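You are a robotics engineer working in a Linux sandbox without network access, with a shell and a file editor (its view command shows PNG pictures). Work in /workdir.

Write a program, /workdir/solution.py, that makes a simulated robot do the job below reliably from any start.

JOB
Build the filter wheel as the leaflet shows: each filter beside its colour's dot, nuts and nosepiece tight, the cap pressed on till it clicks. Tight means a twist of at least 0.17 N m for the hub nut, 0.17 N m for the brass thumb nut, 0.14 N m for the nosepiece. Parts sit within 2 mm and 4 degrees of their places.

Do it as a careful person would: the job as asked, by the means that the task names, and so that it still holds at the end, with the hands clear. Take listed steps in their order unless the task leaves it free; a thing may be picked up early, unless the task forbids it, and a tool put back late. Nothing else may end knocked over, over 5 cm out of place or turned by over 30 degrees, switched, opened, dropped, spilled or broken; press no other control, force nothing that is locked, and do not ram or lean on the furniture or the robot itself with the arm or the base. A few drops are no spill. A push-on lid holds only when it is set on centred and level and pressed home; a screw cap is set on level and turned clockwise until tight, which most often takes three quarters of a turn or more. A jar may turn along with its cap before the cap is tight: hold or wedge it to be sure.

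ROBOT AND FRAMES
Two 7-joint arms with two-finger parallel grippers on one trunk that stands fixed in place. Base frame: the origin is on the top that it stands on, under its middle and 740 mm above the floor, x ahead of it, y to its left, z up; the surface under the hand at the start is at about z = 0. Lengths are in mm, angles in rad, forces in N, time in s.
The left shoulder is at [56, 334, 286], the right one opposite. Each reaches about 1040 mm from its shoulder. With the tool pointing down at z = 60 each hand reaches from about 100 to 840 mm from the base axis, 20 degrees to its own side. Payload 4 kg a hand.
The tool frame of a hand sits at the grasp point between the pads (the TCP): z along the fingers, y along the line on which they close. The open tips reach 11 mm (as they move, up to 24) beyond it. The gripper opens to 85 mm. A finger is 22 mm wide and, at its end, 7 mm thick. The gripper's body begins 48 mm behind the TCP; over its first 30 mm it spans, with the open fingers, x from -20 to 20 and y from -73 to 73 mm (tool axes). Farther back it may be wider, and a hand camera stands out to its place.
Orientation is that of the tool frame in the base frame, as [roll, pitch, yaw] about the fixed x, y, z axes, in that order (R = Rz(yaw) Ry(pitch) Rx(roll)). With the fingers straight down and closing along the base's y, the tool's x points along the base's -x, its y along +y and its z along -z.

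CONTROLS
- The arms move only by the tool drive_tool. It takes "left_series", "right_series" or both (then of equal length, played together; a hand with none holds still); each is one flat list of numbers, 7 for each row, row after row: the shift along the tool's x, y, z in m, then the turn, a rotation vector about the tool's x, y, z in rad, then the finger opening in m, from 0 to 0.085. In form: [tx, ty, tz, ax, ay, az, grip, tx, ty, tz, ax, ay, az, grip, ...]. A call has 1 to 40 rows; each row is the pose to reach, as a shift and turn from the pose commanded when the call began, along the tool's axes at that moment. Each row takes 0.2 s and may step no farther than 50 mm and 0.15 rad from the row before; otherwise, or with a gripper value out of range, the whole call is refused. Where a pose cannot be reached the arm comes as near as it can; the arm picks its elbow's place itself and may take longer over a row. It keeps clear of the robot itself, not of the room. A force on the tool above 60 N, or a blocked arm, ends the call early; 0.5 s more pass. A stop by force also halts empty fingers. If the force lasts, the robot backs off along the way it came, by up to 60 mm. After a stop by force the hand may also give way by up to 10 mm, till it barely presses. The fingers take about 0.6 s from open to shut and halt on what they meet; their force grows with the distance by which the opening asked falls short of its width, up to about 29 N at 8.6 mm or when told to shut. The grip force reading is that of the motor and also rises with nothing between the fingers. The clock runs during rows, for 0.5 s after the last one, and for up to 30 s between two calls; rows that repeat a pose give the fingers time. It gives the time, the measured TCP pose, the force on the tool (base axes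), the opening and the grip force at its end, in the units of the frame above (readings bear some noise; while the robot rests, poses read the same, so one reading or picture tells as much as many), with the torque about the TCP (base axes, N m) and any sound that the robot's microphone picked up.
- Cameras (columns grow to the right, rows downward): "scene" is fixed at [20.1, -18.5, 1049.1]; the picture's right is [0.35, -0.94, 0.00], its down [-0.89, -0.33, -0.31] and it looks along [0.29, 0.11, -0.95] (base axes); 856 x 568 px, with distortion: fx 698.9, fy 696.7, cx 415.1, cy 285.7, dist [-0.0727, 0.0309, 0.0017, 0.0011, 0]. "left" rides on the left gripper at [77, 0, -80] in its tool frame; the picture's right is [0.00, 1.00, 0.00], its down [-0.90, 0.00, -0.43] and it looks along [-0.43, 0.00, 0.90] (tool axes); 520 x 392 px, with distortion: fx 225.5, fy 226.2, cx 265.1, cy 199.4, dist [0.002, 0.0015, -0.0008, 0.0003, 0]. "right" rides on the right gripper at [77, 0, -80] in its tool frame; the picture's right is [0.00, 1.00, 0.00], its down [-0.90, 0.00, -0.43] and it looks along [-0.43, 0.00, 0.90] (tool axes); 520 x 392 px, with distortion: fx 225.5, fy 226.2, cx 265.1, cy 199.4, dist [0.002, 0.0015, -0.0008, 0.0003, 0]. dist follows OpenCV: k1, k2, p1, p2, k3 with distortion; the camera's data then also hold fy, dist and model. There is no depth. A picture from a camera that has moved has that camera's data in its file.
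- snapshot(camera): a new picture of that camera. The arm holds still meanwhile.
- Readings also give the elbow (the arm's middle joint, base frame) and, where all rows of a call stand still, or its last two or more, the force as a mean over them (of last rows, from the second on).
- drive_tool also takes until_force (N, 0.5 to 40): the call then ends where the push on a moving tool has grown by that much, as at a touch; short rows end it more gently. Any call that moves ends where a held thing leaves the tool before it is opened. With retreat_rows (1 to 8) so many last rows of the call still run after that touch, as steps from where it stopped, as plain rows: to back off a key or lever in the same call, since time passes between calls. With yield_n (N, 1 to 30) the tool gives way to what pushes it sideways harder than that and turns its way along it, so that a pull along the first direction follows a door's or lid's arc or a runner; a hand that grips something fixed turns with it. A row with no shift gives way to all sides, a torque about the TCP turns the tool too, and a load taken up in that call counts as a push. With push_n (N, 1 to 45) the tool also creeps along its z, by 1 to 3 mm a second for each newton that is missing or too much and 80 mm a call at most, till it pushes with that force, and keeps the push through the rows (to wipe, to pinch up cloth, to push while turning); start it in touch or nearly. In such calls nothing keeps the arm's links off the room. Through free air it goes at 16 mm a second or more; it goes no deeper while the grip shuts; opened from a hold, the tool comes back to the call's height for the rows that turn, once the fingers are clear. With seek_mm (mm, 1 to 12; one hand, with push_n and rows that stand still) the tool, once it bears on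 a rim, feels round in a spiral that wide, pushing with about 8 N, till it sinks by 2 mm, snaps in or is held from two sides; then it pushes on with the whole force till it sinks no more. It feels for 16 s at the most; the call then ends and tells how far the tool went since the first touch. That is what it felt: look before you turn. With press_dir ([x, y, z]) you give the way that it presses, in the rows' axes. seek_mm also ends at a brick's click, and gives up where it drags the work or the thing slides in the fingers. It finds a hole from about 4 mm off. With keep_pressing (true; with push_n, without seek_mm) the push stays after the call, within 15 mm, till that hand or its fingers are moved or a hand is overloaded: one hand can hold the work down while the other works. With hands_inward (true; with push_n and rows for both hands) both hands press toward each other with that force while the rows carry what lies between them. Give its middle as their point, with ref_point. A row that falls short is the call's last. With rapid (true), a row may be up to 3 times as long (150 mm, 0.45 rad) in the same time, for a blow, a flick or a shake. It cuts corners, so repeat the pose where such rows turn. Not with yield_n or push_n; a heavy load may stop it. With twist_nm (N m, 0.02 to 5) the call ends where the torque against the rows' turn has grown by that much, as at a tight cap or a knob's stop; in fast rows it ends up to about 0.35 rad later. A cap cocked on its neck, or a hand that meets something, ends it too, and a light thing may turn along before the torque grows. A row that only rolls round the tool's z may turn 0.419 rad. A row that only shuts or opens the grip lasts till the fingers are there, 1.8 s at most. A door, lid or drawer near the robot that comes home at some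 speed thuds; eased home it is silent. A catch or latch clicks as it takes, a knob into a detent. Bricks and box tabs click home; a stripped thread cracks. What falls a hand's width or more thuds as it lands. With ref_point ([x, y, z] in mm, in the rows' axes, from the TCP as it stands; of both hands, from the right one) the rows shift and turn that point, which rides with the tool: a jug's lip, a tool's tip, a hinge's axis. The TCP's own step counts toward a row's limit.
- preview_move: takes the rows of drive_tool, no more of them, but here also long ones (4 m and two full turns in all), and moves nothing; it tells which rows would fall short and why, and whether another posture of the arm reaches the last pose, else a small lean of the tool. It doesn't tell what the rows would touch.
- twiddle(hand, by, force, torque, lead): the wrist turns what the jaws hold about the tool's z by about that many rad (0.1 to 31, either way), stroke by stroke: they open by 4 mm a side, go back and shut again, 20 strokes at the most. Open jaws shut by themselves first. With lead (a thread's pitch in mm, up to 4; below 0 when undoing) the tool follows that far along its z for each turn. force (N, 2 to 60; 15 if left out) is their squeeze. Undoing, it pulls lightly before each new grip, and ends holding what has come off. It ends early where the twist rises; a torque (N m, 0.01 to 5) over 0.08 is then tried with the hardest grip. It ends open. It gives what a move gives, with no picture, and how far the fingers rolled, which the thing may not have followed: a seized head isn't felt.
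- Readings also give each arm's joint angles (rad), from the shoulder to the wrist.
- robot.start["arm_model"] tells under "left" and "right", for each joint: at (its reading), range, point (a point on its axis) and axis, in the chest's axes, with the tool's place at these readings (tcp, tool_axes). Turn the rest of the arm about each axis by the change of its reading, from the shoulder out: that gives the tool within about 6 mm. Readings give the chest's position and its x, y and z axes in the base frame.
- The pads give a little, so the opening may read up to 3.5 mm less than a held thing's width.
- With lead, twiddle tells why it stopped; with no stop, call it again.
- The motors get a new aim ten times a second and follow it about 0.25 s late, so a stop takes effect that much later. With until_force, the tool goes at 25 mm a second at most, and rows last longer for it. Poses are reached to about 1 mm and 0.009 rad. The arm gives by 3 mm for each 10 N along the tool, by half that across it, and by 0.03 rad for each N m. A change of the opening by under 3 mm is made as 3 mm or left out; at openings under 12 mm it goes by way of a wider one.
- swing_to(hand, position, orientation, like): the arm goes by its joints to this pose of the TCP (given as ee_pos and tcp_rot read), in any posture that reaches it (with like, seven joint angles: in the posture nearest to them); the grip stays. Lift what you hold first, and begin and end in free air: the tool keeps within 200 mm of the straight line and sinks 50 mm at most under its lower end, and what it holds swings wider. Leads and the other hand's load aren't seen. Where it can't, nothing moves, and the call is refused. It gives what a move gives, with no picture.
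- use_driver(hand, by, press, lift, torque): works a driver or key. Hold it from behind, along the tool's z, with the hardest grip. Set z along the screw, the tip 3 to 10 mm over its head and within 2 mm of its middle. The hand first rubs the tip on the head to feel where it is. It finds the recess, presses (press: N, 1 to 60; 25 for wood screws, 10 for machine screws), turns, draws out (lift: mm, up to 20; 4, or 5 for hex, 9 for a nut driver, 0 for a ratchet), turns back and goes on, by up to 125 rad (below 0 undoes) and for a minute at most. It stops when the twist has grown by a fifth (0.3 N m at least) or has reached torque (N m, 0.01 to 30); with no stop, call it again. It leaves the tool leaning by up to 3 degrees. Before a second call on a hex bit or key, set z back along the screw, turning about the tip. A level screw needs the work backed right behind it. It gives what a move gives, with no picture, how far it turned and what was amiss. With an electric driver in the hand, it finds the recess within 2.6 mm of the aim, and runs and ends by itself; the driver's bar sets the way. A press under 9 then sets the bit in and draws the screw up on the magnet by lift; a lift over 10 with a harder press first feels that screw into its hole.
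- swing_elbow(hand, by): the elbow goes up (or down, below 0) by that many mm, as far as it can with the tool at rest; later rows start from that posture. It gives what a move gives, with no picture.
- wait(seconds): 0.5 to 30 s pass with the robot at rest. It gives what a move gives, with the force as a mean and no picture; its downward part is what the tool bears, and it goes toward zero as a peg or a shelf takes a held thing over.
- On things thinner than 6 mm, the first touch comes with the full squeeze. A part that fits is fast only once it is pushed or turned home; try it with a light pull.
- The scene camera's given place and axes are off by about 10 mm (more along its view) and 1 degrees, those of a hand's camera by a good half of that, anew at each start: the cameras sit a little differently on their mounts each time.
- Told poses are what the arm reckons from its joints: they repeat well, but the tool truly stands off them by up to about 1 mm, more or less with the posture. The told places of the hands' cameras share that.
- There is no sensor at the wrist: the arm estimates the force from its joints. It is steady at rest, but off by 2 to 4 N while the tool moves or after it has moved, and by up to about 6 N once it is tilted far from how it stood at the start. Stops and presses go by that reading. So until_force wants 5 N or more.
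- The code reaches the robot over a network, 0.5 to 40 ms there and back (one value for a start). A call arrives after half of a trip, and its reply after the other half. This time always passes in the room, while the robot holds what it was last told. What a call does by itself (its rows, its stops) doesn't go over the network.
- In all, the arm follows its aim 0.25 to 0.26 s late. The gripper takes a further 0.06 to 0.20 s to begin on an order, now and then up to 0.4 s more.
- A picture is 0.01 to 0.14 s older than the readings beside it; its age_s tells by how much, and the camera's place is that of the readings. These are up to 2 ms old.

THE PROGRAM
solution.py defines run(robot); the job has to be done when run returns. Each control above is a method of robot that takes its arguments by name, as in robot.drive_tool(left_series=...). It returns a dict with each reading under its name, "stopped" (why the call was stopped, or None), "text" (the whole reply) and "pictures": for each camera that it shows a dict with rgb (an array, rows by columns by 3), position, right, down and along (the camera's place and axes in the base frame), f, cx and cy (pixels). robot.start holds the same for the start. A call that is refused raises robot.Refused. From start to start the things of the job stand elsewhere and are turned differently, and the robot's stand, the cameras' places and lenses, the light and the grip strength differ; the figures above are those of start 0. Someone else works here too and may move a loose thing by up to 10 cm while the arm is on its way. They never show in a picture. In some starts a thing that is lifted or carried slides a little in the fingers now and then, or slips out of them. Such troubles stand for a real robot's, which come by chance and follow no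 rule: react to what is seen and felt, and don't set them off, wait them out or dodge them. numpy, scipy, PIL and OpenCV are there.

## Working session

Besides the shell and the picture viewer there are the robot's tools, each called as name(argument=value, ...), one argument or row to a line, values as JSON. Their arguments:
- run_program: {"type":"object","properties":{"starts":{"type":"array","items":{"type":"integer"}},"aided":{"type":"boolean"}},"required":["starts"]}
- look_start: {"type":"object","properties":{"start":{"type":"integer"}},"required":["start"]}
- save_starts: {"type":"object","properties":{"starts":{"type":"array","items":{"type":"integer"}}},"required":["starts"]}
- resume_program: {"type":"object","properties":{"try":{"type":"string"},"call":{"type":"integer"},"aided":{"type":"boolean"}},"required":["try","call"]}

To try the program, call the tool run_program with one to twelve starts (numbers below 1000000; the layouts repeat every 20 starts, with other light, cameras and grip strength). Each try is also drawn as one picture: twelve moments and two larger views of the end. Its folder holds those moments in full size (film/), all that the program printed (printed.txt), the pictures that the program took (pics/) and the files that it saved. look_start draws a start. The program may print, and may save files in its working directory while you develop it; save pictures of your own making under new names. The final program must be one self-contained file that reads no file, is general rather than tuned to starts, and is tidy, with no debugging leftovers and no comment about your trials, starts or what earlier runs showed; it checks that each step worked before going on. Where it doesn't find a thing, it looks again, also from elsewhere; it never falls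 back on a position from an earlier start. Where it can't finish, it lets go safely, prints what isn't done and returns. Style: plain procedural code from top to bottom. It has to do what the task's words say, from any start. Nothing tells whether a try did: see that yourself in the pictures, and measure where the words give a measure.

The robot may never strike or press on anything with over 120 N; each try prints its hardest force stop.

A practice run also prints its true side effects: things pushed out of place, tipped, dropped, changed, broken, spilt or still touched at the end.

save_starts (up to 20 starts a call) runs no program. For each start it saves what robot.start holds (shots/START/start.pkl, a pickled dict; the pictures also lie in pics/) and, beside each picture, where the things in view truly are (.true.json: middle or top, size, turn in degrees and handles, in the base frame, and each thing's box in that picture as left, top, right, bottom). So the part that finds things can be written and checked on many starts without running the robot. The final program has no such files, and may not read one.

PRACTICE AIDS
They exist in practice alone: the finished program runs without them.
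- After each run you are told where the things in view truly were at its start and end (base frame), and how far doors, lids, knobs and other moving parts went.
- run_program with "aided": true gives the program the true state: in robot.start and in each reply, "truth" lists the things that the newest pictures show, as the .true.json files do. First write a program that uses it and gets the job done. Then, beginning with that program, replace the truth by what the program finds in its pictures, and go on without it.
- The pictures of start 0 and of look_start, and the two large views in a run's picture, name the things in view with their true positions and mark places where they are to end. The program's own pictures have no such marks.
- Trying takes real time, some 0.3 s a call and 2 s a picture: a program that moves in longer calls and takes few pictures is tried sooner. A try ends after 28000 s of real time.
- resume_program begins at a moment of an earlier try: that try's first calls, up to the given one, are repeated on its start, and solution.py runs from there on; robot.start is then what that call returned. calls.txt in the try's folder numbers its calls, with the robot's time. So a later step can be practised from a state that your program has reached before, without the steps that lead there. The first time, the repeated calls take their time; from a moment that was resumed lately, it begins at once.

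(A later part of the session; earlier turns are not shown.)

View /workdir/v/k144.png

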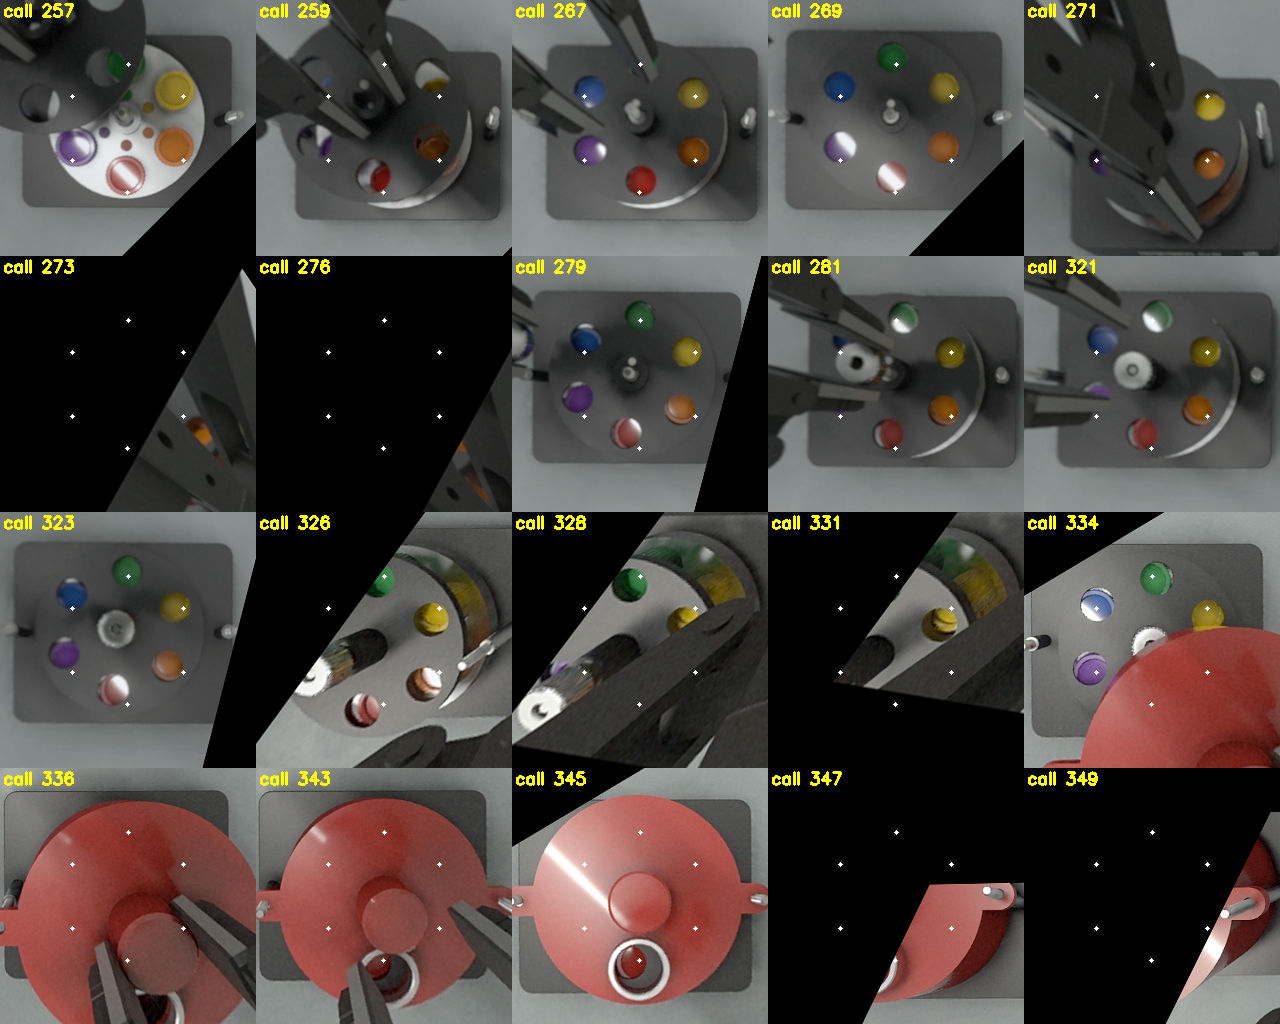

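```bash
cd /workdir; md5sum solution.py final_033.py; wc -l src/*.py; ls runs | tail -25; sed -n 255,300p runs/034_start144/calls.txt | cut -c1-260
```

```text
30e6802535c396782021ec80754f4502  solution.py
30e6802535c396782021ec80754f4502  final_033.py
  140 src/10_head.py
  372 src/20_plan.py
  129 src/30_move.py
  357 src/40_see.py
   96 src/45_fallen.py
  210 src/50_know.py
  478 src/60_work.py
 1782 total
032_start101
032_start116
032_start96
032_start97
032_start99
033_start125
033_start126
033_start127
033_start128
033_start129
033_start130
033_start131
033_start132
033_start133
033_start134
034_start135
034_start136
034_start137
034_start138
034_start139
034_start140
034_start141
034_start142
034_start143
034_start144
255 467.9 s drive_tool
256 469.1 s swing_elbow
257 469.1 s snapshot
258 471.1 s drive_tool
259 471.1 s snapshot
260 472.2 s drive_tool
261 473.1 s drive_tool
262 474.0 s drive_tool
263 475.0 s drive_tool
264 478.5 s drive_tool
265 479.8 s drive_tool
266 481.1 s drive_tool
267 481.2 s snapshot
268 482.5 s drive_tool
269 482.6 s snapshot
270 484.6 s drive_tool
271 484.6 s snapshot
272 487.0 s drive_tool
273 487.1 s snapshot
274 488.5 s drive_tool
275 489.6 s drive_tool
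276 489.6 s snapshot
277 490.8 s drive_tool
278 495.2 s drive_tool
279 495.3 s snapshot
280 497.1 s drive_tool
281 497.1 s snapshot
282 498.1 s drive_tool
283 499.1 s drive_tool
284 501.2 s drive_tool
285 524.4 s twiddle
286 530.6 s drive_tool
287 554.1 s twiddle
288 560.2 s drive_tool
289 585.5 s twiddle
290 591.6 s drive_tool
291 615.1 s twiddle
292 621.3 s drive_tool
293 644.8 s twiddle
294 650.9 s drive_tool
295 684.6 s twiddle
296 688.7 s drive_tool
297 701.3 s twiddle
298 702.4 s drive_tool
299 703.9 s drive_tool
300 705.3 s drive_tool
```

```bash
cd /workdir; cat src/60_work.py
```

```text
# ---------------------------------------------------------------- taking and setting down

def settled_fit(name, pose, views):
    """Fits a part in views from two sides, which also tell a little of its height."""
    found, _ = fit(name, pose, views, "xyz", (5, 3, 2, 1.5))
    dbg("   z", name, pz(found)[:3], pose[2, 3])
    higher = np.clip(0.5 * (found[2, 3] - pose[2, 3]), -0.6, 0.6)
    return fit(name, shifted(pose, (0, 0, higher)), views, "xy", (4, 2, 1.5))


def grip(robot, hand, thing, goal, width):
    """Lowers the open fingers to the goal and shuts them on the thing; tells whether they hold it."""
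    for _ in range(2):
        if straight(robot, hand, goal, 5, until_force=10):
            break
    if tool(hand)[2, 3] < goal[2, 3] + 2:
        grasp, wide = np.linalg.inv(tool(hand)) @ thing["pose"], opening[hand]
        set_fingers(robot, hand, 0)
        dbg(" shut", thing["name"], readings[hand + "_opening"], readings[hand + "_gripper_force"])
        if -4.5 < readings[hand + "_opening"] - width < (2 if standing(thing["pose"]) else 5):
            if abs(grasp[1, 2]) < 0.5:
                grasp = frame((0, -middle_of(thing["name"], grasp)[1], 0)) @ grasp
            held[hand], breadth[hand] = (thing["name"], grasp), width
            forget(thing)
            return True
        set_fingers(robot, hand, wide)
    thing["lost"] = True
    return False


def pick(robot, hand, thing, yaw, lean):
    """Takes a standing thing; tells whether it is in the hand."""
    name = thing["name"]
    width, tips = GRIP[name]
    opening[hand] = width + WIDER
    thing["failed"].append((hand, yaw))
    if not hover(robot, hand, grasp_pose(name, thing["pose"], yaw, lean)):
        return False
    views = [look(robot, hand)]
    pose, share = fit(name, thing["pose"], views, "xy", (8, 5, 3, 1.5))
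    dbg(" look1", pz(pose), share)
    thing["lost"] = share < 0.33
    refresh(views[0])
    if any(other["lost"] for other in things if other["name"] != "base"):
        thing["failed"].pop()
        return False
    goal = grasp_pose(name, pose, yaw, lean)
    if clearance([shifted(goal, (0, 0, up)) for up in (0, 20)], loaded_balls(hand), obstacles(thing)) < 1:
        return False
    if not come_down(robot, hand, shifted(goal, (0, 0, height_of(name) - tips + 6))):
        return False
    views.append(look(robot, hand))
    if fit(name, pose, views[1:], "xy", (4, 2, 1.5))[1] < 0.3:
        thing["lost"] = True
        dbg(" lost at look2")
        return False
    thing["pose"], _ = settled_fit(name, pose, views)
    dbg(" look2", pz(thing["pose"]), _)
    if not grip(robot, hand, thing, grasp_pose(name, thing["pose"], yaw, lean), width):
        return False
    view = look(robot, hand)
    sighting[hand] = np.linalg.inv(view["tool"]) @ fit(name, load(hand), [view], "xy", (3, 2, 1.5))[0]
    if name in KEYED:
        held[hand] = name, sighting[hand]
    return True


def has_slid(view):
    """Whether the part in the hand has shifted since it was taken."""
    hand, name = view["hand"], view["held"][0]
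    before = view["tool"] @ sighting[hand]
    now, _ = fit(name, before, [view], "xy", (6, 3, 2, 1.5))
    dbg("   in hand", pz(np.linalg.inv(before) @ now), _, view["width"])
    return apart(before, now) > 1 or abs(wrap(heading(now) - heading(before))) > 0.012


def load(hand):
    return tool(hand) @ held[hand][1]


def carrying(hand, pose, yaw):
    """The tool's pose that has the held part stand at pose; a round part is turned to suit the tool's yaw."""
    goal = pose @ np.linalg.inv(held[hand][1])
    if yaw is None:
        return goal
    return pose @ upright(0, 0, 0, yaw - heading(goal)) @ np.linalg.inv(held[hand][1])


def let_go(robot, hand):
    held[hand] = None
    set_fingers(robot, hand, breadth[hand] + LOOSER)


def give_up(robot, hand):
    """Takes note that the part which was in this hand has fallen somewhere under it, and draws the fingers clear."""
    add_thing(held[hand][0], upright(*load(hand)[:2, 3]), lost=True)
    dbg(" SLIPPED", held[hand][0], pz(load(hand)))
    let_go(robot, hand)
    rise(robot, hand, 40)


def lower(robot, hand):
    """Lowers the held part till it rests, and lets go of it; unless it stands upright, it has to be looked at again."""
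    name = held[hand][0]
    for _ in range(2):
        height = bottom_of(name, load(hand))
        rise(robot, hand, -height - 8, 2 + height / 30, until_force=8)
        if bottom_of(name, load(hand)) < 6:
            break
    pose = load(hand)
    dbg(" set down", pz(pose), bottom_of(name, pose))
    let_go(robot, hand)
    add_thing(name, upright(*middle_of(name, pose)[:2], 0, heading(pose)), lost=not standing(pose))
    rise(robot, hand, 20)


def set_aside(robot, hand, wishes=()):
    """Stands the held part on the table: as wished (spot and tool's yaw) if it can, else on the nearest free spot."""
    name, bulk, options = held[hand][0], obstacles(), list(wishes)
    for spot in free_spots(name, load(hand)):
        yaws = bearing(spot[:3, 3] - SHOULDER[hand]) + np.radians(np.arange(-90, 91, 30))
        cost, yaw = min((grasp_cost(hand, carrying(hand, spot, yaw), GRIP[name][0] + WIDER, bulk), yaw) for yaw in yaws)
        if cost < 4:
            options.append((spot, yaw))
        if len(options) == 3:
            break
    for spot, yaw in options:
        if travel(robot, hand, shifted(carrying(hand, spot, yaw), (0, 0, 14))):
            break
    lower(robot, hand)


def rescue(robot, thing):
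    """Takes a tumbled or hemmed-in part to a free spot, and turns it towards upright as far as the tool can lean.

    Tells whether there was a way to try that.
    """
    choice = plan_rescue(thing)
    if choice is None:
        return False
    hand, goal, width, way = choice
    dbg("===== rescue", thing["name"], hand, "width", width, "twist", twist(hand, goal), "lean", np.degrees(tilt_of(goal)) - 180, "grasp", pz(np.linalg.inv(goal) @ thing["pose"])[:3], turning_lean(np.linalg.inv(goal) @ thing["pose"]), "spot", way[-1][:3, 3])
    thing["failed"].append((hand, heading(goal)))
    park(robot, OTHER[hand])
    opening[hand] = width + 12
    above = shifted(goal, (0, 0, 30))
    if travel(robot, hand, shifted(above, (0, 0, headroom(hand, above)))) and come_down(robot, hand, above):
        if grip(robot, hand, thing, goal, width):
            rise(robot, hand, 15, 8)
            if travel(robot, hand, way[0]):
                drive(robot, hand, way + way[-1:])
            dbg("  turned", is_at(hand, way[-1]), np.array(readings[hand + "_joint angles"]))
            lower(robot, hand)
            things[-1]["lost"] = True
            rise(robot, hand, 35)
            straight(robot, hand, tool_down(tool(hand)[:3, 3], heading(tool(hand))))
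    park(robot, hand)
    return True


# ---------------------------------------------------------------- fitting

def seat_of(step):
    _, onto, place = step
    return pose_of(onto) @ upright(*place)


def update(name, pose):
    """Takes note of the measured pose of the base, or of a part on it."""
    if name == "base":
        the_base()["pose"] = pose
    else:
        measured = np.linalg.inv(pose_of("base")) @ pose
        fitted[:] = [(other, measured if other == name else place) for other, place in fitted]


def aim(robot, hand, step, yaw):
    """Brings the held part just over its seat, measured afresh; gives that seat, or None if something is amiss."""
    name, onto, _ = step
    yaw, height = None if name in KEYED else yaw, ENTRY[name][0] + 4
    if not hover(robot, hand, carrying(hand, seat_of(step), yaw), height):
        return None
    views = [look(robot, hand)]
    pose, share = fit(onto, pose_of(onto), views, "xy", (8, 5, 3, 1.5))
    dbg(" ref1", onto, pz(pose), share)
    the_base()["lost"] = share < 0.4
    if has_slid(views[0]) or share < 0.4:
        return None
    update(onto, pose)
    if not come_down(robot, hand, shifted(carrying(hand, seat_of(step), yaw), (0, 0, height))):
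        return None
    views.append(look(robot, hand))
    pose, share = settled_fit(onto, pose, views)
    dbg(" ref2", onto, pz(pose), share)
    return None if has_slid(views[1]) or share < 0.4 else pose @ upright(*step[2])


def line_up(robot, hand, seat, height):
    """Nudges the held part till it hangs this high, right over the seat."""
    for _ in range(4):
        miss = seat[:3, 3] + (0, 0, height) - load(hand)[:3, 3]
        if np.linalg.norm(miss[:2]) < 0.4 and abs(miss[2]) < 1:
            break
        drive(robot, hand, [shifted(tool(hand), miss * (0.8, 0.8, 1))] * 2)
    dbg("   lined up", _, pz(np.linalg.inv(seat) @ load(hand)))


def insert(robot, hand, seat):
    """Lowers the held part onto its mate, feeling for the way in if it meets a rim; tells whether it went in."""
    entry, rest = ENTRY[held[hand][0]]
    line_up(robot, hand, seat, entry + 2)
    for go in range(4):
        height = load(hand)[2, 3] - seat[2, 3]
        if go < 2:
            rise(robot, hand, rest - height - 6, 1.5, until_force=8 + 4 * go)
        else:
            drive(robot, hand, [tool(hand)] * 2, push_n=10, seek_mm=2 * go - 1)
        dbg(" down", go, pz(np.linalg.inv(seat) @ load(hand)), readings[hand + "_wrist_force"])
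        height = load(hand)[2, 3] - seat[2, 3]
        if height < rest + min(0.4 * (entry - rest), 2.5):
            return height > rest - 4
    return False


def spin(robot, hand, name, seat, lead):
    """Turns the part at the seat once round, or till it stops; gives the angle and whether it stopped."""
    yaw, joint = heading(tool(hand)), readings[hand + "_joint angles"][6]
    reply = note(robot.twiddle(hand=hand, by=2 * np.pi, force=60, torque=0.07, lead=lead))
    opening[hand], turned = GRIP[name][0] + 10, float(reply["fingers rolled"])
    by_joint = SIDE[hand] * (joint - readings[hand + "_joint angles"][6])
    roll = by_joint + wrap(heading(tool(hand)) - yaw - by_joint)
    seat = shifted(seat, (0, 0, -lead * turned / (2 * np.pi)))
    way = [grasp_pose(name, seat, yaw + angle) for angle in np.linspace(roll, 0, int(abs(roll) / 0.12) + 2)[1:]]
    drive(robot, hand, way[:39] + way[:39][-1:])
    raise_elbow(robot, hand)
    return turned, "twist" in str(reply["stopped"])


def stroke(robot, hand, name, start, torque):
    """One slow turn with the hardest grip; tells whether the twist rose to the torque.

    The wrist falls back a little after a stop, which would loosen the part, so it goes on a little before letting go.
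    """
    straight(robot, hand, start)
    set_fingers(robot, hand, 0)
    drive(robot, hand, [tool(hand) @ frame(turn=(0, 0, 0.03 * k)) for k in range(1, 26)], twist_nm=torque)
    reached = "torque grew" in str(readings["stopped"])
    dbg("   stroke", torque, readings["stopped"], true_yaw(hand), readings[hand + "_gripper_force"])
    drive(robot, hand, [tool(hand) @ frame(turn=(0, 0, 0.03 * k)) for k in range(1, 5)])
    set_fingers(robot, hand, GRIP[name][0] + 10)
    dbg("   after", true_yaw(hand))
    return reached


def screw_home(robot, hand, seat):
    """Runs the held part down its thread and tightens it; tells whether the twist rose to what is due.

    The wrist's reading is rough, so each stop has to come again, and a margin over the twist that is due is asked:
    a wide one first, and less where the fingers slip before they reach it.
    """
    name, height = held[hand][0], load(hand)[2, 3] - seat[2, 3]
    held[hand], stopped_before, stops = None, False, []
    for _ in range(16):
        lead = PITCH if height > 0.5 else 0.1
        turned, stopped = spin(robot, hand, name, shifted(seat, (0, 0, height)), lead)
        height = max(height - lead * turned / (2 * np.pi), 0)
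        dbg(" ran down", turned, stopped, height, true_yaw(hand))
        if stopped and stopped_before and turned < 1:
            break
        stopped_before = stopped
    start = grasp_pose(name, shifted(seat, (0, 0, height)), heading(tool(hand)) + 0.4)
    for margin in [0.11] * 8 + [0.05] * 12:
        stops.append(stroke(robot, hand, name, start, TIGHT[name] + margin))
        if stops.count(True) - stops.count(False) == 4:
            break
    straight(robot, hand, start @ frame(turn=(0, 0, 0.4)))
    return stops.count(True) >= 3


def press_home(robot, hand, seat):
    """Presses on the cap with shut fingers till it clicks."""
    top = seat[:3, 3] + (0, 0, height_of("cap") + ENTRY["cap"][1])
    above = tool_down(top + (0, 0, tip_reach(0) + 7), heading(tool(hand)))
    straight(robot, hand, above, 10)
    set_fingers(robot, hand, 0)
    rise(robot, hand, -14, 1.5, until_force=6)
    for force in (15, 25, 35, 45):
        if clicked():
            break
        drive(robot, hand, [tool(hand)] * 8, push_n=force)
        dbg(" pressed", force, tool(hand)[:3, 3] - top - (0, 0, tip_reach(0)), readings[hand + "_wrist_force"])
    rise(robot, hand, 25)
    return clicked()


def clicked():
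    """Whether the cap has snapped on, and not popped off since."""
    news = [sound for sound in sounds if "snap" in sound or "click" in sound or "pop" in sound]
    return bool(news) and "pop" not in news[-1]


def inspect(robot, hand, name, seat):
    """Backs the empty hand off and measures the part that it has put on; gives its pose, or None if it isn't there."""
    above = grasp_pose(name, seat, heading(tool(hand)))
    straight(robot, hand, shifted(above, (0, 0, 35)), 12)
    views = [look(robot, hand)]
    hover(robot, hand, above, 60)
    views.append(look(robot, hand))
    pose, share = fit(name, seat, views, "xyz", (6, 4, 2, 1.5))
    dbg(" placed", name, pz(np.linalg.inv(seat) @ pose), share)
    return pose if share > 0.15 else None


def square_carousel(robot):
    """The carousel has some play on the shaft's flat; this turns it to the middle of that play."""
    seat, width = seat_of(STEPS[0]), GRIP["carousel"][0]
    goals = [shifted(grasp_pose("carousel", seat, yaw), (0, 0, 3)) for yaw in heading(seat) + np.arange(12) * np.pi / 6]
    hand, goal = min(((hand, goal) for hand in HANDS for goal in goals),
                     key=lambda choice: grasp_cost(*choice, width + LOOSER, ROBOT_BULK))
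    park(robot, OTHER[hand])
    opening[hand] = width + LOOSER
    for _ in range(3):
        hover(robot, hand, goal)
        pose, share = fit("carousel", pose_of("carousel"), [look(robot, hand)], "xy", (8, 5, 3, 1.5))
        error = wrap(heading(seat) - heading(pose))
        dbg(" carousel", pz(np.linalg.inv(seat) @ pose), share)
        if share < 0.4:
            return
        update("carousel", pose)
        goal = shifted(grasp_pose("carousel", pose, heading(goal)), (0, 0, 3))
        if abs(error) < 0.025 or not come_down(robot, hand, shifted(goal, (0, 0, 25))):
            return
        if straight(robot, hand, goal, 5, until_force=10):
            set_fingers(robot, hand, 0)
            drive(robot, hand, [tool(hand) @ frame(turn=(0, 0, -error * part)) for part in (0.5, 1, 1)])
            set_fingers(robot, hand, width + LOOSER)
        rise(robot, hand, 25)


def fasten(robot, hand, name, seat):
    """Brings the held part home on its mate; tells whether it is on, or gives None where another go may help."""
    if name in TIGHT:
        home = screw_home(robot, hand, seat)
    else:
        let_go(robot, hand)
        home = name != "cap" or press_home(robot, hand, seat)
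    pose = inspect(robot, hand, name, seat)
    error = None if pose is None else np.linalg.inv(seat) @ pose
    in_place = pose is not None and np.abs(error[:3, 3]).max() < 3.5 and abs(heading(error)) < 0.045
    turned_along = name in TIGHT and (pose is None or error[2, 3] < 3.5)
    if home and (in_place or turned_along):
        fitted.append((name, np.linalg.inv(pose_of("base")) @ seat))
        the_base()["lost"] = not in_place
        return True
    dbg(" !! not in place", home, in_place)
    add_thing(name, seat, lost=True)
    the_base()["lost"] = True
    return False if name in TIGHT and in_place else None


def put_on(robot, hand, step, yaw):
    """Fits the held part; tells whether it is on, or gives None where another go may help."""
    seat = aim(robot, hand, step, yaw)
    sounds.clear()
    if seat is not None and insert(robot, hand, seat):
        return fasten(robot, hand, step[0], seat)
    dbg(" AMISS")
    set_aside(robot, hand)
    things[-1]["lost"] |= seat is not None
    return None


def on_thread(thing, seat):
    """Whether a threaded part sits on its mate, where it may have taken the thread and must not be pulled at."""
    name, pose = thing["name"], thing["pose"]
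    return name in TIGHT and apart(pose, seat) < 4 and abs(pose[2, 3] - seat[2, 3] - 2) < 6 and tilt_of(pose) < 0.3


def screw_in_place(robot, thing, seat):
    """Takes hold of a threaded part where it sits on its mate, and screws it home."""
    thing["pose"] = upright(*thing["pose"][:3, 3])
    cost, hand, lean, take, _ = min(best_grasp(hand, thing, seat) for hand in HANDS)
    dbg("===== in place", thing["name"], hand, cost)
    if not np.isfinite(cost):
        return False
    park(robot, OTHER[hand])
    return fasten(robot, hand, thing["name"], seat) if pick(robot, hand, thing, take, lean) else None


def attempt(robot, step):
    """One go at a step; tells whether the part is on, or gives None where another go may help."""
    name = step[0]
    find_lost(robot)
    if not known(name) and not search_table(robot, name):
        return False
    for thing in known(name):
        if on_thread(thing, seat_of(step)):
            return screw_in_place(robot, thing, seat_of(step))
        if not standing(thing["pose"]):
            return None if rescue(robot, thing) else False
    if name == "keeper":
        square_carousel(robot)
    choices = [(*plan(thing, seat_of(step)), thing) for thing in known(name)]
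    (cost, hand, lean, take, give), spot, thing = min(choices, key=lambda choice: choice[0][0])
    dbg("=====", name, hand, cost, "lean", lean, "twist", twist(hand, grasp_pose(name, thing["pose"], take, lean)), "spot", None if spot is None else spot[:2, 3])
    if not np.isfinite(cost):
        return None if rescue(robot, thing) else False
    park(robot, OTHER[hand])
    if not pick(robot, hand, thing, take, lean):
        return None
    rise(robot, hand, 15, 8)
    return put_on(robot, hand, step, give) if spot is None else set_aside(robot, hand, [(spot, give)])


def empty_hands(robot):
    for hand in HANDS:
        try:
            if held[hand]:
                set_aside(robot, hand)
        except Slipped:
            give_up(robot, hand)


def do_step(robot, step):
    """Fits one part; tells whether it is on. Where the hands keep running into things, it is safer to stop."""
    dbg(keep())
    for _ in range(16):
        if len(overloads) > 2:
            break
        try:
            done = attempt(robot, step)
            if done is not None:
                return done
        except Slipped:
            give_up(robot, "left" if held["left"] else "right")
        except robot.Refused as refusal:
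            print("A move was refused:", refusal)
            empty_hands(robot)
    return False


def survey(robot):
    """Calibrates both cameras on the base and finds the parts; tells whether the work can begin."""
    views = []
    for hand in HANDS:
        swing(robot, hand, rest_pose(hand))
    for hand in HANDS:
        taken = calibrate(robot, hand) or calibrate(robot, hand, turn=0.5)
        park(robot, hand)
        if not taken:
            print("The base was not found with the", hand, "camera.")
            return False
        views += taken
    discover(missing(), views)
    for x in (450, 240):
        for hand in HANDS:
            if missing():
                views += scan(robot, hand, x)
                park(robot, hand)
                discover(missing(), views)
    return True


def run(robot):
    note(robot.start)
    steps = list(STEPS)
    try:
        if survey(robot):
            while steps and do_step(robot, steps[0]):
                steps.pop(0)
        empty_hands(robot)
        for hand in HANDS:
            park(robot, hand)
    except robot.Refused as refusal:
        print("A move was refused:", refusal)
    print("Not done: " + ", ".join(name for name, _, _ in steps) if steps else "The filter wheel is built.")
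```

```bash
cd /workdir; cat src/10_head.py src/30_move.py
```

```text
"""Builds the filter wheel with two arms and their hand cameras.

Lengths are in mm, angles in rad. A pose is a 4 x 4 matrix in the base frame. A part's own
frame has its origin in the middle of its foot; the keyed parts have the shaft's flat towards +y.
"""
import cv2
import numpy as np
from scipy.spatial.transform import Rotation

# ---------------------------------------------------------------- the robot

HANDS = ("left", "right")
OTHER = {"left": "right", "right": "left"}
SIDE = {"left": 1, "right": -1}
SHOULDER = {hand: np.array([60.0, 335.0 * SIDE[hand], 286.0]) for hand in HANDS}
UPPER_ARM, FOREARM, WRIST_TO_TCP = 421.0, 314.0, 309.0
# The robot's columns and mast as upright cylinders: x, y, radius, bottom, top.
ROBOT_BULK = np.array([(60, 332, 52, 0, 700), (60, -332, 52, 0, 700), (0, 0, 53, 0, 75),
                       (44, 0, 38, 75, 108), (0, 0, 32, 75, 200), (-40, 0, 32, 200, 330),
                       (-75, 0, 32, 330, 480)], float)
# The corners of the stretch of table on which parts are looked for.
TABLE = ((20, -620), (700, 620))
# The room's edge: no wall on the right is nearer than this y, no leaflet leans at the back nearer than this x.
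WALL, LEAFLET_FOOT = -500, 460

# ---------------------------------------------------------------- the parts

FILTERS = {"red filter": -90, "orange filter": -30, "yellow filter": 30,
           "green filter": 90, "blue filter": 150, "purple filter": 210}
# The hues of the coloured parts (of the base: its window) and their leeway, in degrees.
HUE = {"red filter": (2, 10), "orange filter": (23, 11), "yellow filter": (48, 13), "green filter": (123, 30),
       "blue filter": (-138, 24), "purple filter": (-86, 24), "cap": (48, 13), "thumb nut": (42, 18),
       "cover": (3, 12), "base": (-125, 25)}
# Each part as upright cylinders in its own frame, its body first: x, y, radius, bottom, top.
BULK = {name: np.array(pieces, float) for name, pieces in {
    "base": [(x * (82 - r), y * (68 - r), r, 0, 18) for r in (66, 48, 30, 14) for x in (-1, 1) for y in (-1, 1)]
    + [(x, 0, *piece) for x in (-72, 0, 72) for piece in ((6, 18, 51), (3.5, 51, 61))],
    "carousel": [(0, 0, 58, 0, 6), (0, 0, 11, 6, 18)],
    "keeper": [(0, 0, 56, 0, 3), (0, 0, 11, 3, 13)],
    "cover": [(0, 0, 63, 0, 28), (0, 0, 17, 28, 48.5), (0, -40, 18, 28, 33.5), (72, 0, 9, 0, 28), (-72, 0, 9, 0, 28)],
    "hub nut": [(0, 0, 11, 3.5, 11), (0, 0, 8, 0, 3.5)],
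    "thumb nut": [(0, 0, 11, 4, 12), (0, 0, 8, 0, 4)],
    "nosepiece": [(0, 0, 15.5, 12, 40), (0, 0, 18, 4.2, 12), (0, 0, 14.5, 0, 4.2)],
    "cap": [(0, 0, 19, 0, 14)],
    **{name: [(0, 0, 14, 5, 16.5), (0, 0, 11.8, 0, 5)] for name in FILTERS},
}.items()}
# Where the fingers take a part: its width there, and the height of their tips over its foot.
GRIP = {"carousel": (22, 7.5), "keeper": (22, 4), "cover": (34, 35), "hub nut": (22, 2),
        "thumb nut": (22, 2.5), "nosepiece": (31, 25), "cap": (38, 3),
        **{name: (28, 6.5) for name in FILTERS}}
# The leaflet's steps: the part, the part that it goes onto, and its place there (x, y, z, turn).
STEPS = [("carousel", "base", (0, 0, 20, 0))]
STEPS += [(name, "carousel", (40 * np.cos(turn), 40 * np.sin(turn), 1, turn)) for name, turn in
          [(colour + " filter", np.radians(FILTERS[colour + " filter"]))
           for colour in ("red", "orange", "yellow", "purple", "blue", "green")]]
STEPS += [("keeper", "base", (0, 0, 38, 0)), ("hub nut", "base", (0, 0, 50.7, 0)), ("cover", "base", (0, 0, 18, 0)),
          ("thumb nut", "cover", (72, 0, 28, 0)), ("thumb nut", "cover", (-72, 0, 28, 0)),
          ("nosepiece", "cover", (0, -40, 29.3, 0)), ("cap", "nosepiece", (0, 0, 28.5, 0))]
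# How far above its place a part first meets its mate, and where it rests before it is screwed or pressed home.
ENTRY = {"carousel": (31, 0), "keeper": (13, 0), "cover": (15, 0), "hub nut": (10.5, 5.5), "thumb nut": (12, 5.5),
         "nosepiece": (5, 2.5), "cap": (11.5, 1.5), **{name: (5, 0) for name in FILTERS}}
# The twist that makes the threaded parts tight, in N m, and the pitch of their threads.
TIGHT = {"hub nut": 0.17, "thumb nut": 0.17, "nosepiece": 0.14}
PITCH = 0.85

# ---------------------------------------------------------------- what the program knows

readings = {}                                     # the robot's newest readings
sounds = []                                       # what the microphone has picked up
overloads = []                                    # the calls that the robot ended for too great a force
opening = {hand: 85.0 for hand in HANDS}          # the opening asked of each gripper
offset = {hand: np.zeros(3) for hand in HANDS}    # what makes the arms agree on where the base is
mount = {}                                        # each camera's pose in its tool frame
balance = {}                                      # the gains that make the table grey, by camera
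held = {hand: None for hand in HANDS}             # (name, pose in the tool frame)
breadth = {}                                      # each held part's width between the fingers
sighting = {}                                     # where the camera saw each held part when it was taken
things = []                                       # the loose parts: name, pose, lost, failed grasps
fitted = []                                       # the parts on the base: (name, pose on the base)


class Slipped(Exception):
    """The held part has left the fingers."""


# ---------------------------------------------------------------- geometry

def wrap(angle):
    return (angle + np.pi) % (2 * np.pi) - np.pi


def frame(position=(0, 0, 0), turn=(0, 0, 0)):
    pose = np.eye(4)
    pose[:3, :3] = cv2.Rodrigues(np.array(turn, float))[0]
    pose[:3, 3] = position
    return pose


def upright(x, y, z=0.0, yaw=0.0):
    return frame((x, y, z), (0, 0, yaw))


def shifted(pose, shift):
    return frame(shift) @ pose


def apply(pose, points):
    return points @ pose[:3, :3].T + pose[:3, 3]


def heading(pose):
    return np.arctan2(pose[1, 0], pose[0, 0])


def tilt_of(pose):
    return np.arccos(np.clip(pose[2, 2], -1, 1))


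def standing(pose):
    return pose[2, 3] < 4 and tilt_of(pose) < 0.04


def turn_of(pose):
    return Rotation.from_matrix(pose[:3, :3]).as_rotvec()


def apart(one, other):
    return np.linalg.norm(one[:2, 3] - other[:2, 3])


def tool_down(position, yaw, lean=0.0):
    """The tool with its fingers down and its camera towards yaw; the wrist leans that way too."""
    return frame(position, (0, 0, yaw)) @ frame(turn=(0, lean, 0)) @ np.diag([1.0, -1, -1, 1])


def tip_reach(width):
    """How far the finger tips stand beyond the TCP at this opening."""
    return np.sqrt(57.5 ** 2 - (width / 2 - 5.5) ** 2) - 33


# ---------------------------------------------------------------- moving

def note(reply):
    readings.update(reply)
    if reply.get("heard"):
        sounds.append(str(reply["heard"]))
    if "passed its limit" in str(reply.get("stopped")):
        overloads.append(reply["stopped"])
    return reply


def tool(hand):
    pose = frame(readings[hand + "_ee_pos"] + offset[hand])
    pose[:3, :3] = Rotation.from_euler("xyz", readings[hand + "_tcp_rot"]).as_matrix()
    return pose


def rows(hand, poses):
    back = np.linalg.inv(tool(hand))
    series = []
    for pose in poses:
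        step = back @ pose
        series += [*(step[:3, 3] / 1000), *turn_of(step), opening[hand] / 1000]
    return {hand + "_series": [float(value) for value in series]}


def drive(robot, hand, poses, **options):
    """Plays the poses; tells whether the call ran to its end."""
    stopped = note(robot.drive_tool(**rows(hand, poses), **options))["stopped"]
    if held[hand] and ("left the tool" in str(stopped) or readings[hand + "_opening"] < breadth[hand] - 4.5):
        raise Slipped
    return not stopped


def straight(robot, hand, goal, step=32.0, **options):
    return drive(robot, hand, line(tool(hand), goal, step)[:39] + [goal], **options)


def rise(robot, hand, height, step=12.0, **options):
    return straight(robot, hand, shifted(tool(hand), (0, 0, height)), step, **options)


def set_fingers(robot, hand, width):
    opening[hand] = float(np.clip(width, 0, 85))
    drive(robot, hand, [tool(hand)] * 2)


def raise_elbow(robot, hand):
    """Rolling the wrist lets the elbow wander sideways; this brings it back over the arm's line."""
    out = wrist_of(hand, tool(hand))[:2]
    elbow = (np.array(readings[hand + "_elbow"]) - SHOULDER[hand])[:2]
    if abs(out[0] * elbow[1] - out[1] * elbow[0]) > 70 * np.linalg.norm(out):
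        note(robot.swing_elbow(hand=hand, by=150))


def swing(robot, hand, goal):
    """Goes to the goal by the joints, into the elbow-up posture."""
    try:
        note(robot.swing_to(hand=hand, position=goal[:3, 3].tolist(), like=arm_shape(hand, goal)[0].tolist(),
                            orientation=Rotation.from_matrix(goal[:3, :3]).as_euler("xyz").tolist()))
    except robot.Refused:
        return False
    return is_at(hand, goal)


def change_posture(robot, hand):
    """Swings the arm into the elbow-up posture, so high that the tool may sink on the way."""
    clear = shifted(tool(hand), (0, 0, headroom(hand, shifted(tool(hand), (0, 0, -50)))))
    if straight(robot, hand, clear, 20) and is_at(hand, clear):
        swing(robot, hand, clear)


def is_at(hand, goal):
    error = np.linalg.inv(tool(hand)) @ goal
    return np.linalg.norm(error[:3, 3]) < 5 and np.linalg.norm(turn_of(error)) < 0.04


def travel(robot, hand, goal):
    """Takes the hand over the parts to the goal; tells whether it got there."""
    for _ in range(2):
        way = [tool(hand)]
        for pose in route(hand, way[0], goal):
            if not np.allclose(way[-1], pose, atol=1e-3):
                way.append(pose)
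        way = way[1:] + [goal]
        while way:
            rolled = np.cumsum([abs(wrap(heading(b) - heading(a))) for a, b in zip([tool(hand)] + way, way)])
            count = min(int((rolled < 1.7).sum()) + 2, 38)
            leg, way = way[:count], way[count:]
            if not drive(robot, hand, leg) or not is_at(hand, leg[-1]):
                break
            raise_elbow(robot, hand)
        else:
            return True
        change_posture(robot, hand)
    return False


def rest_pose(hand):
    """High up on the hand's own side, where the upper arm stands upright and out of the other's way."""
    return tool_down((290, 490, 340), 0.4) if hand == "left" else tool_down((340, -410, 340), 0.0)


def park(robot, hand):
    goal = rest_pose(hand)
    if not is_at(hand, goal):
        travel(robot, hand, goal)
    if is_at(hand, goal) and np.abs(readings[hand + "_joint angles"] - arm_shape(hand, goal)[0]).max() > 1.5:
        swing(robot, hand, goal)


def hover(robot, hand, goal, height=40.0):
    """Takes the hand at least this high over the goal, and back so far that its camera looks straight down on it."""
    above = shifted(goal, (0, 0, height if held[hand] else max(headroom(hand, goal), height)))
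    for back in (60, 40, 20, 0):
        pose = shifted(above, -back * above[:3, 0] * (1, 1, 0))
        if in_reach(hand, pose) and clearance([pose], loaded_balls(hand), ROBOT_BULK) > 10:
            break
    if held[hand]:
        floor = max(lowest_pass(hand, way, obstacles()[len(ROBOT_BULK):]) for way in [pose] + line(pose, above, 10))
        pose[2, 3] = max(pose[2, 3], floor)
    return travel(robot, hand, pose)


def come_down(robot, hand, goal):
    """Moves level till the hand is over the goal, and then down to it."""
    above = shifted(goal, (0, 0, tool(hand)[2, 3] - goal[2, 3]))
    way = line(tool(hand), above, 25) + [above] + line(above, goal, 14)
    return drive(robot, hand, way + [goal]) and is_at(hand, goal)
```

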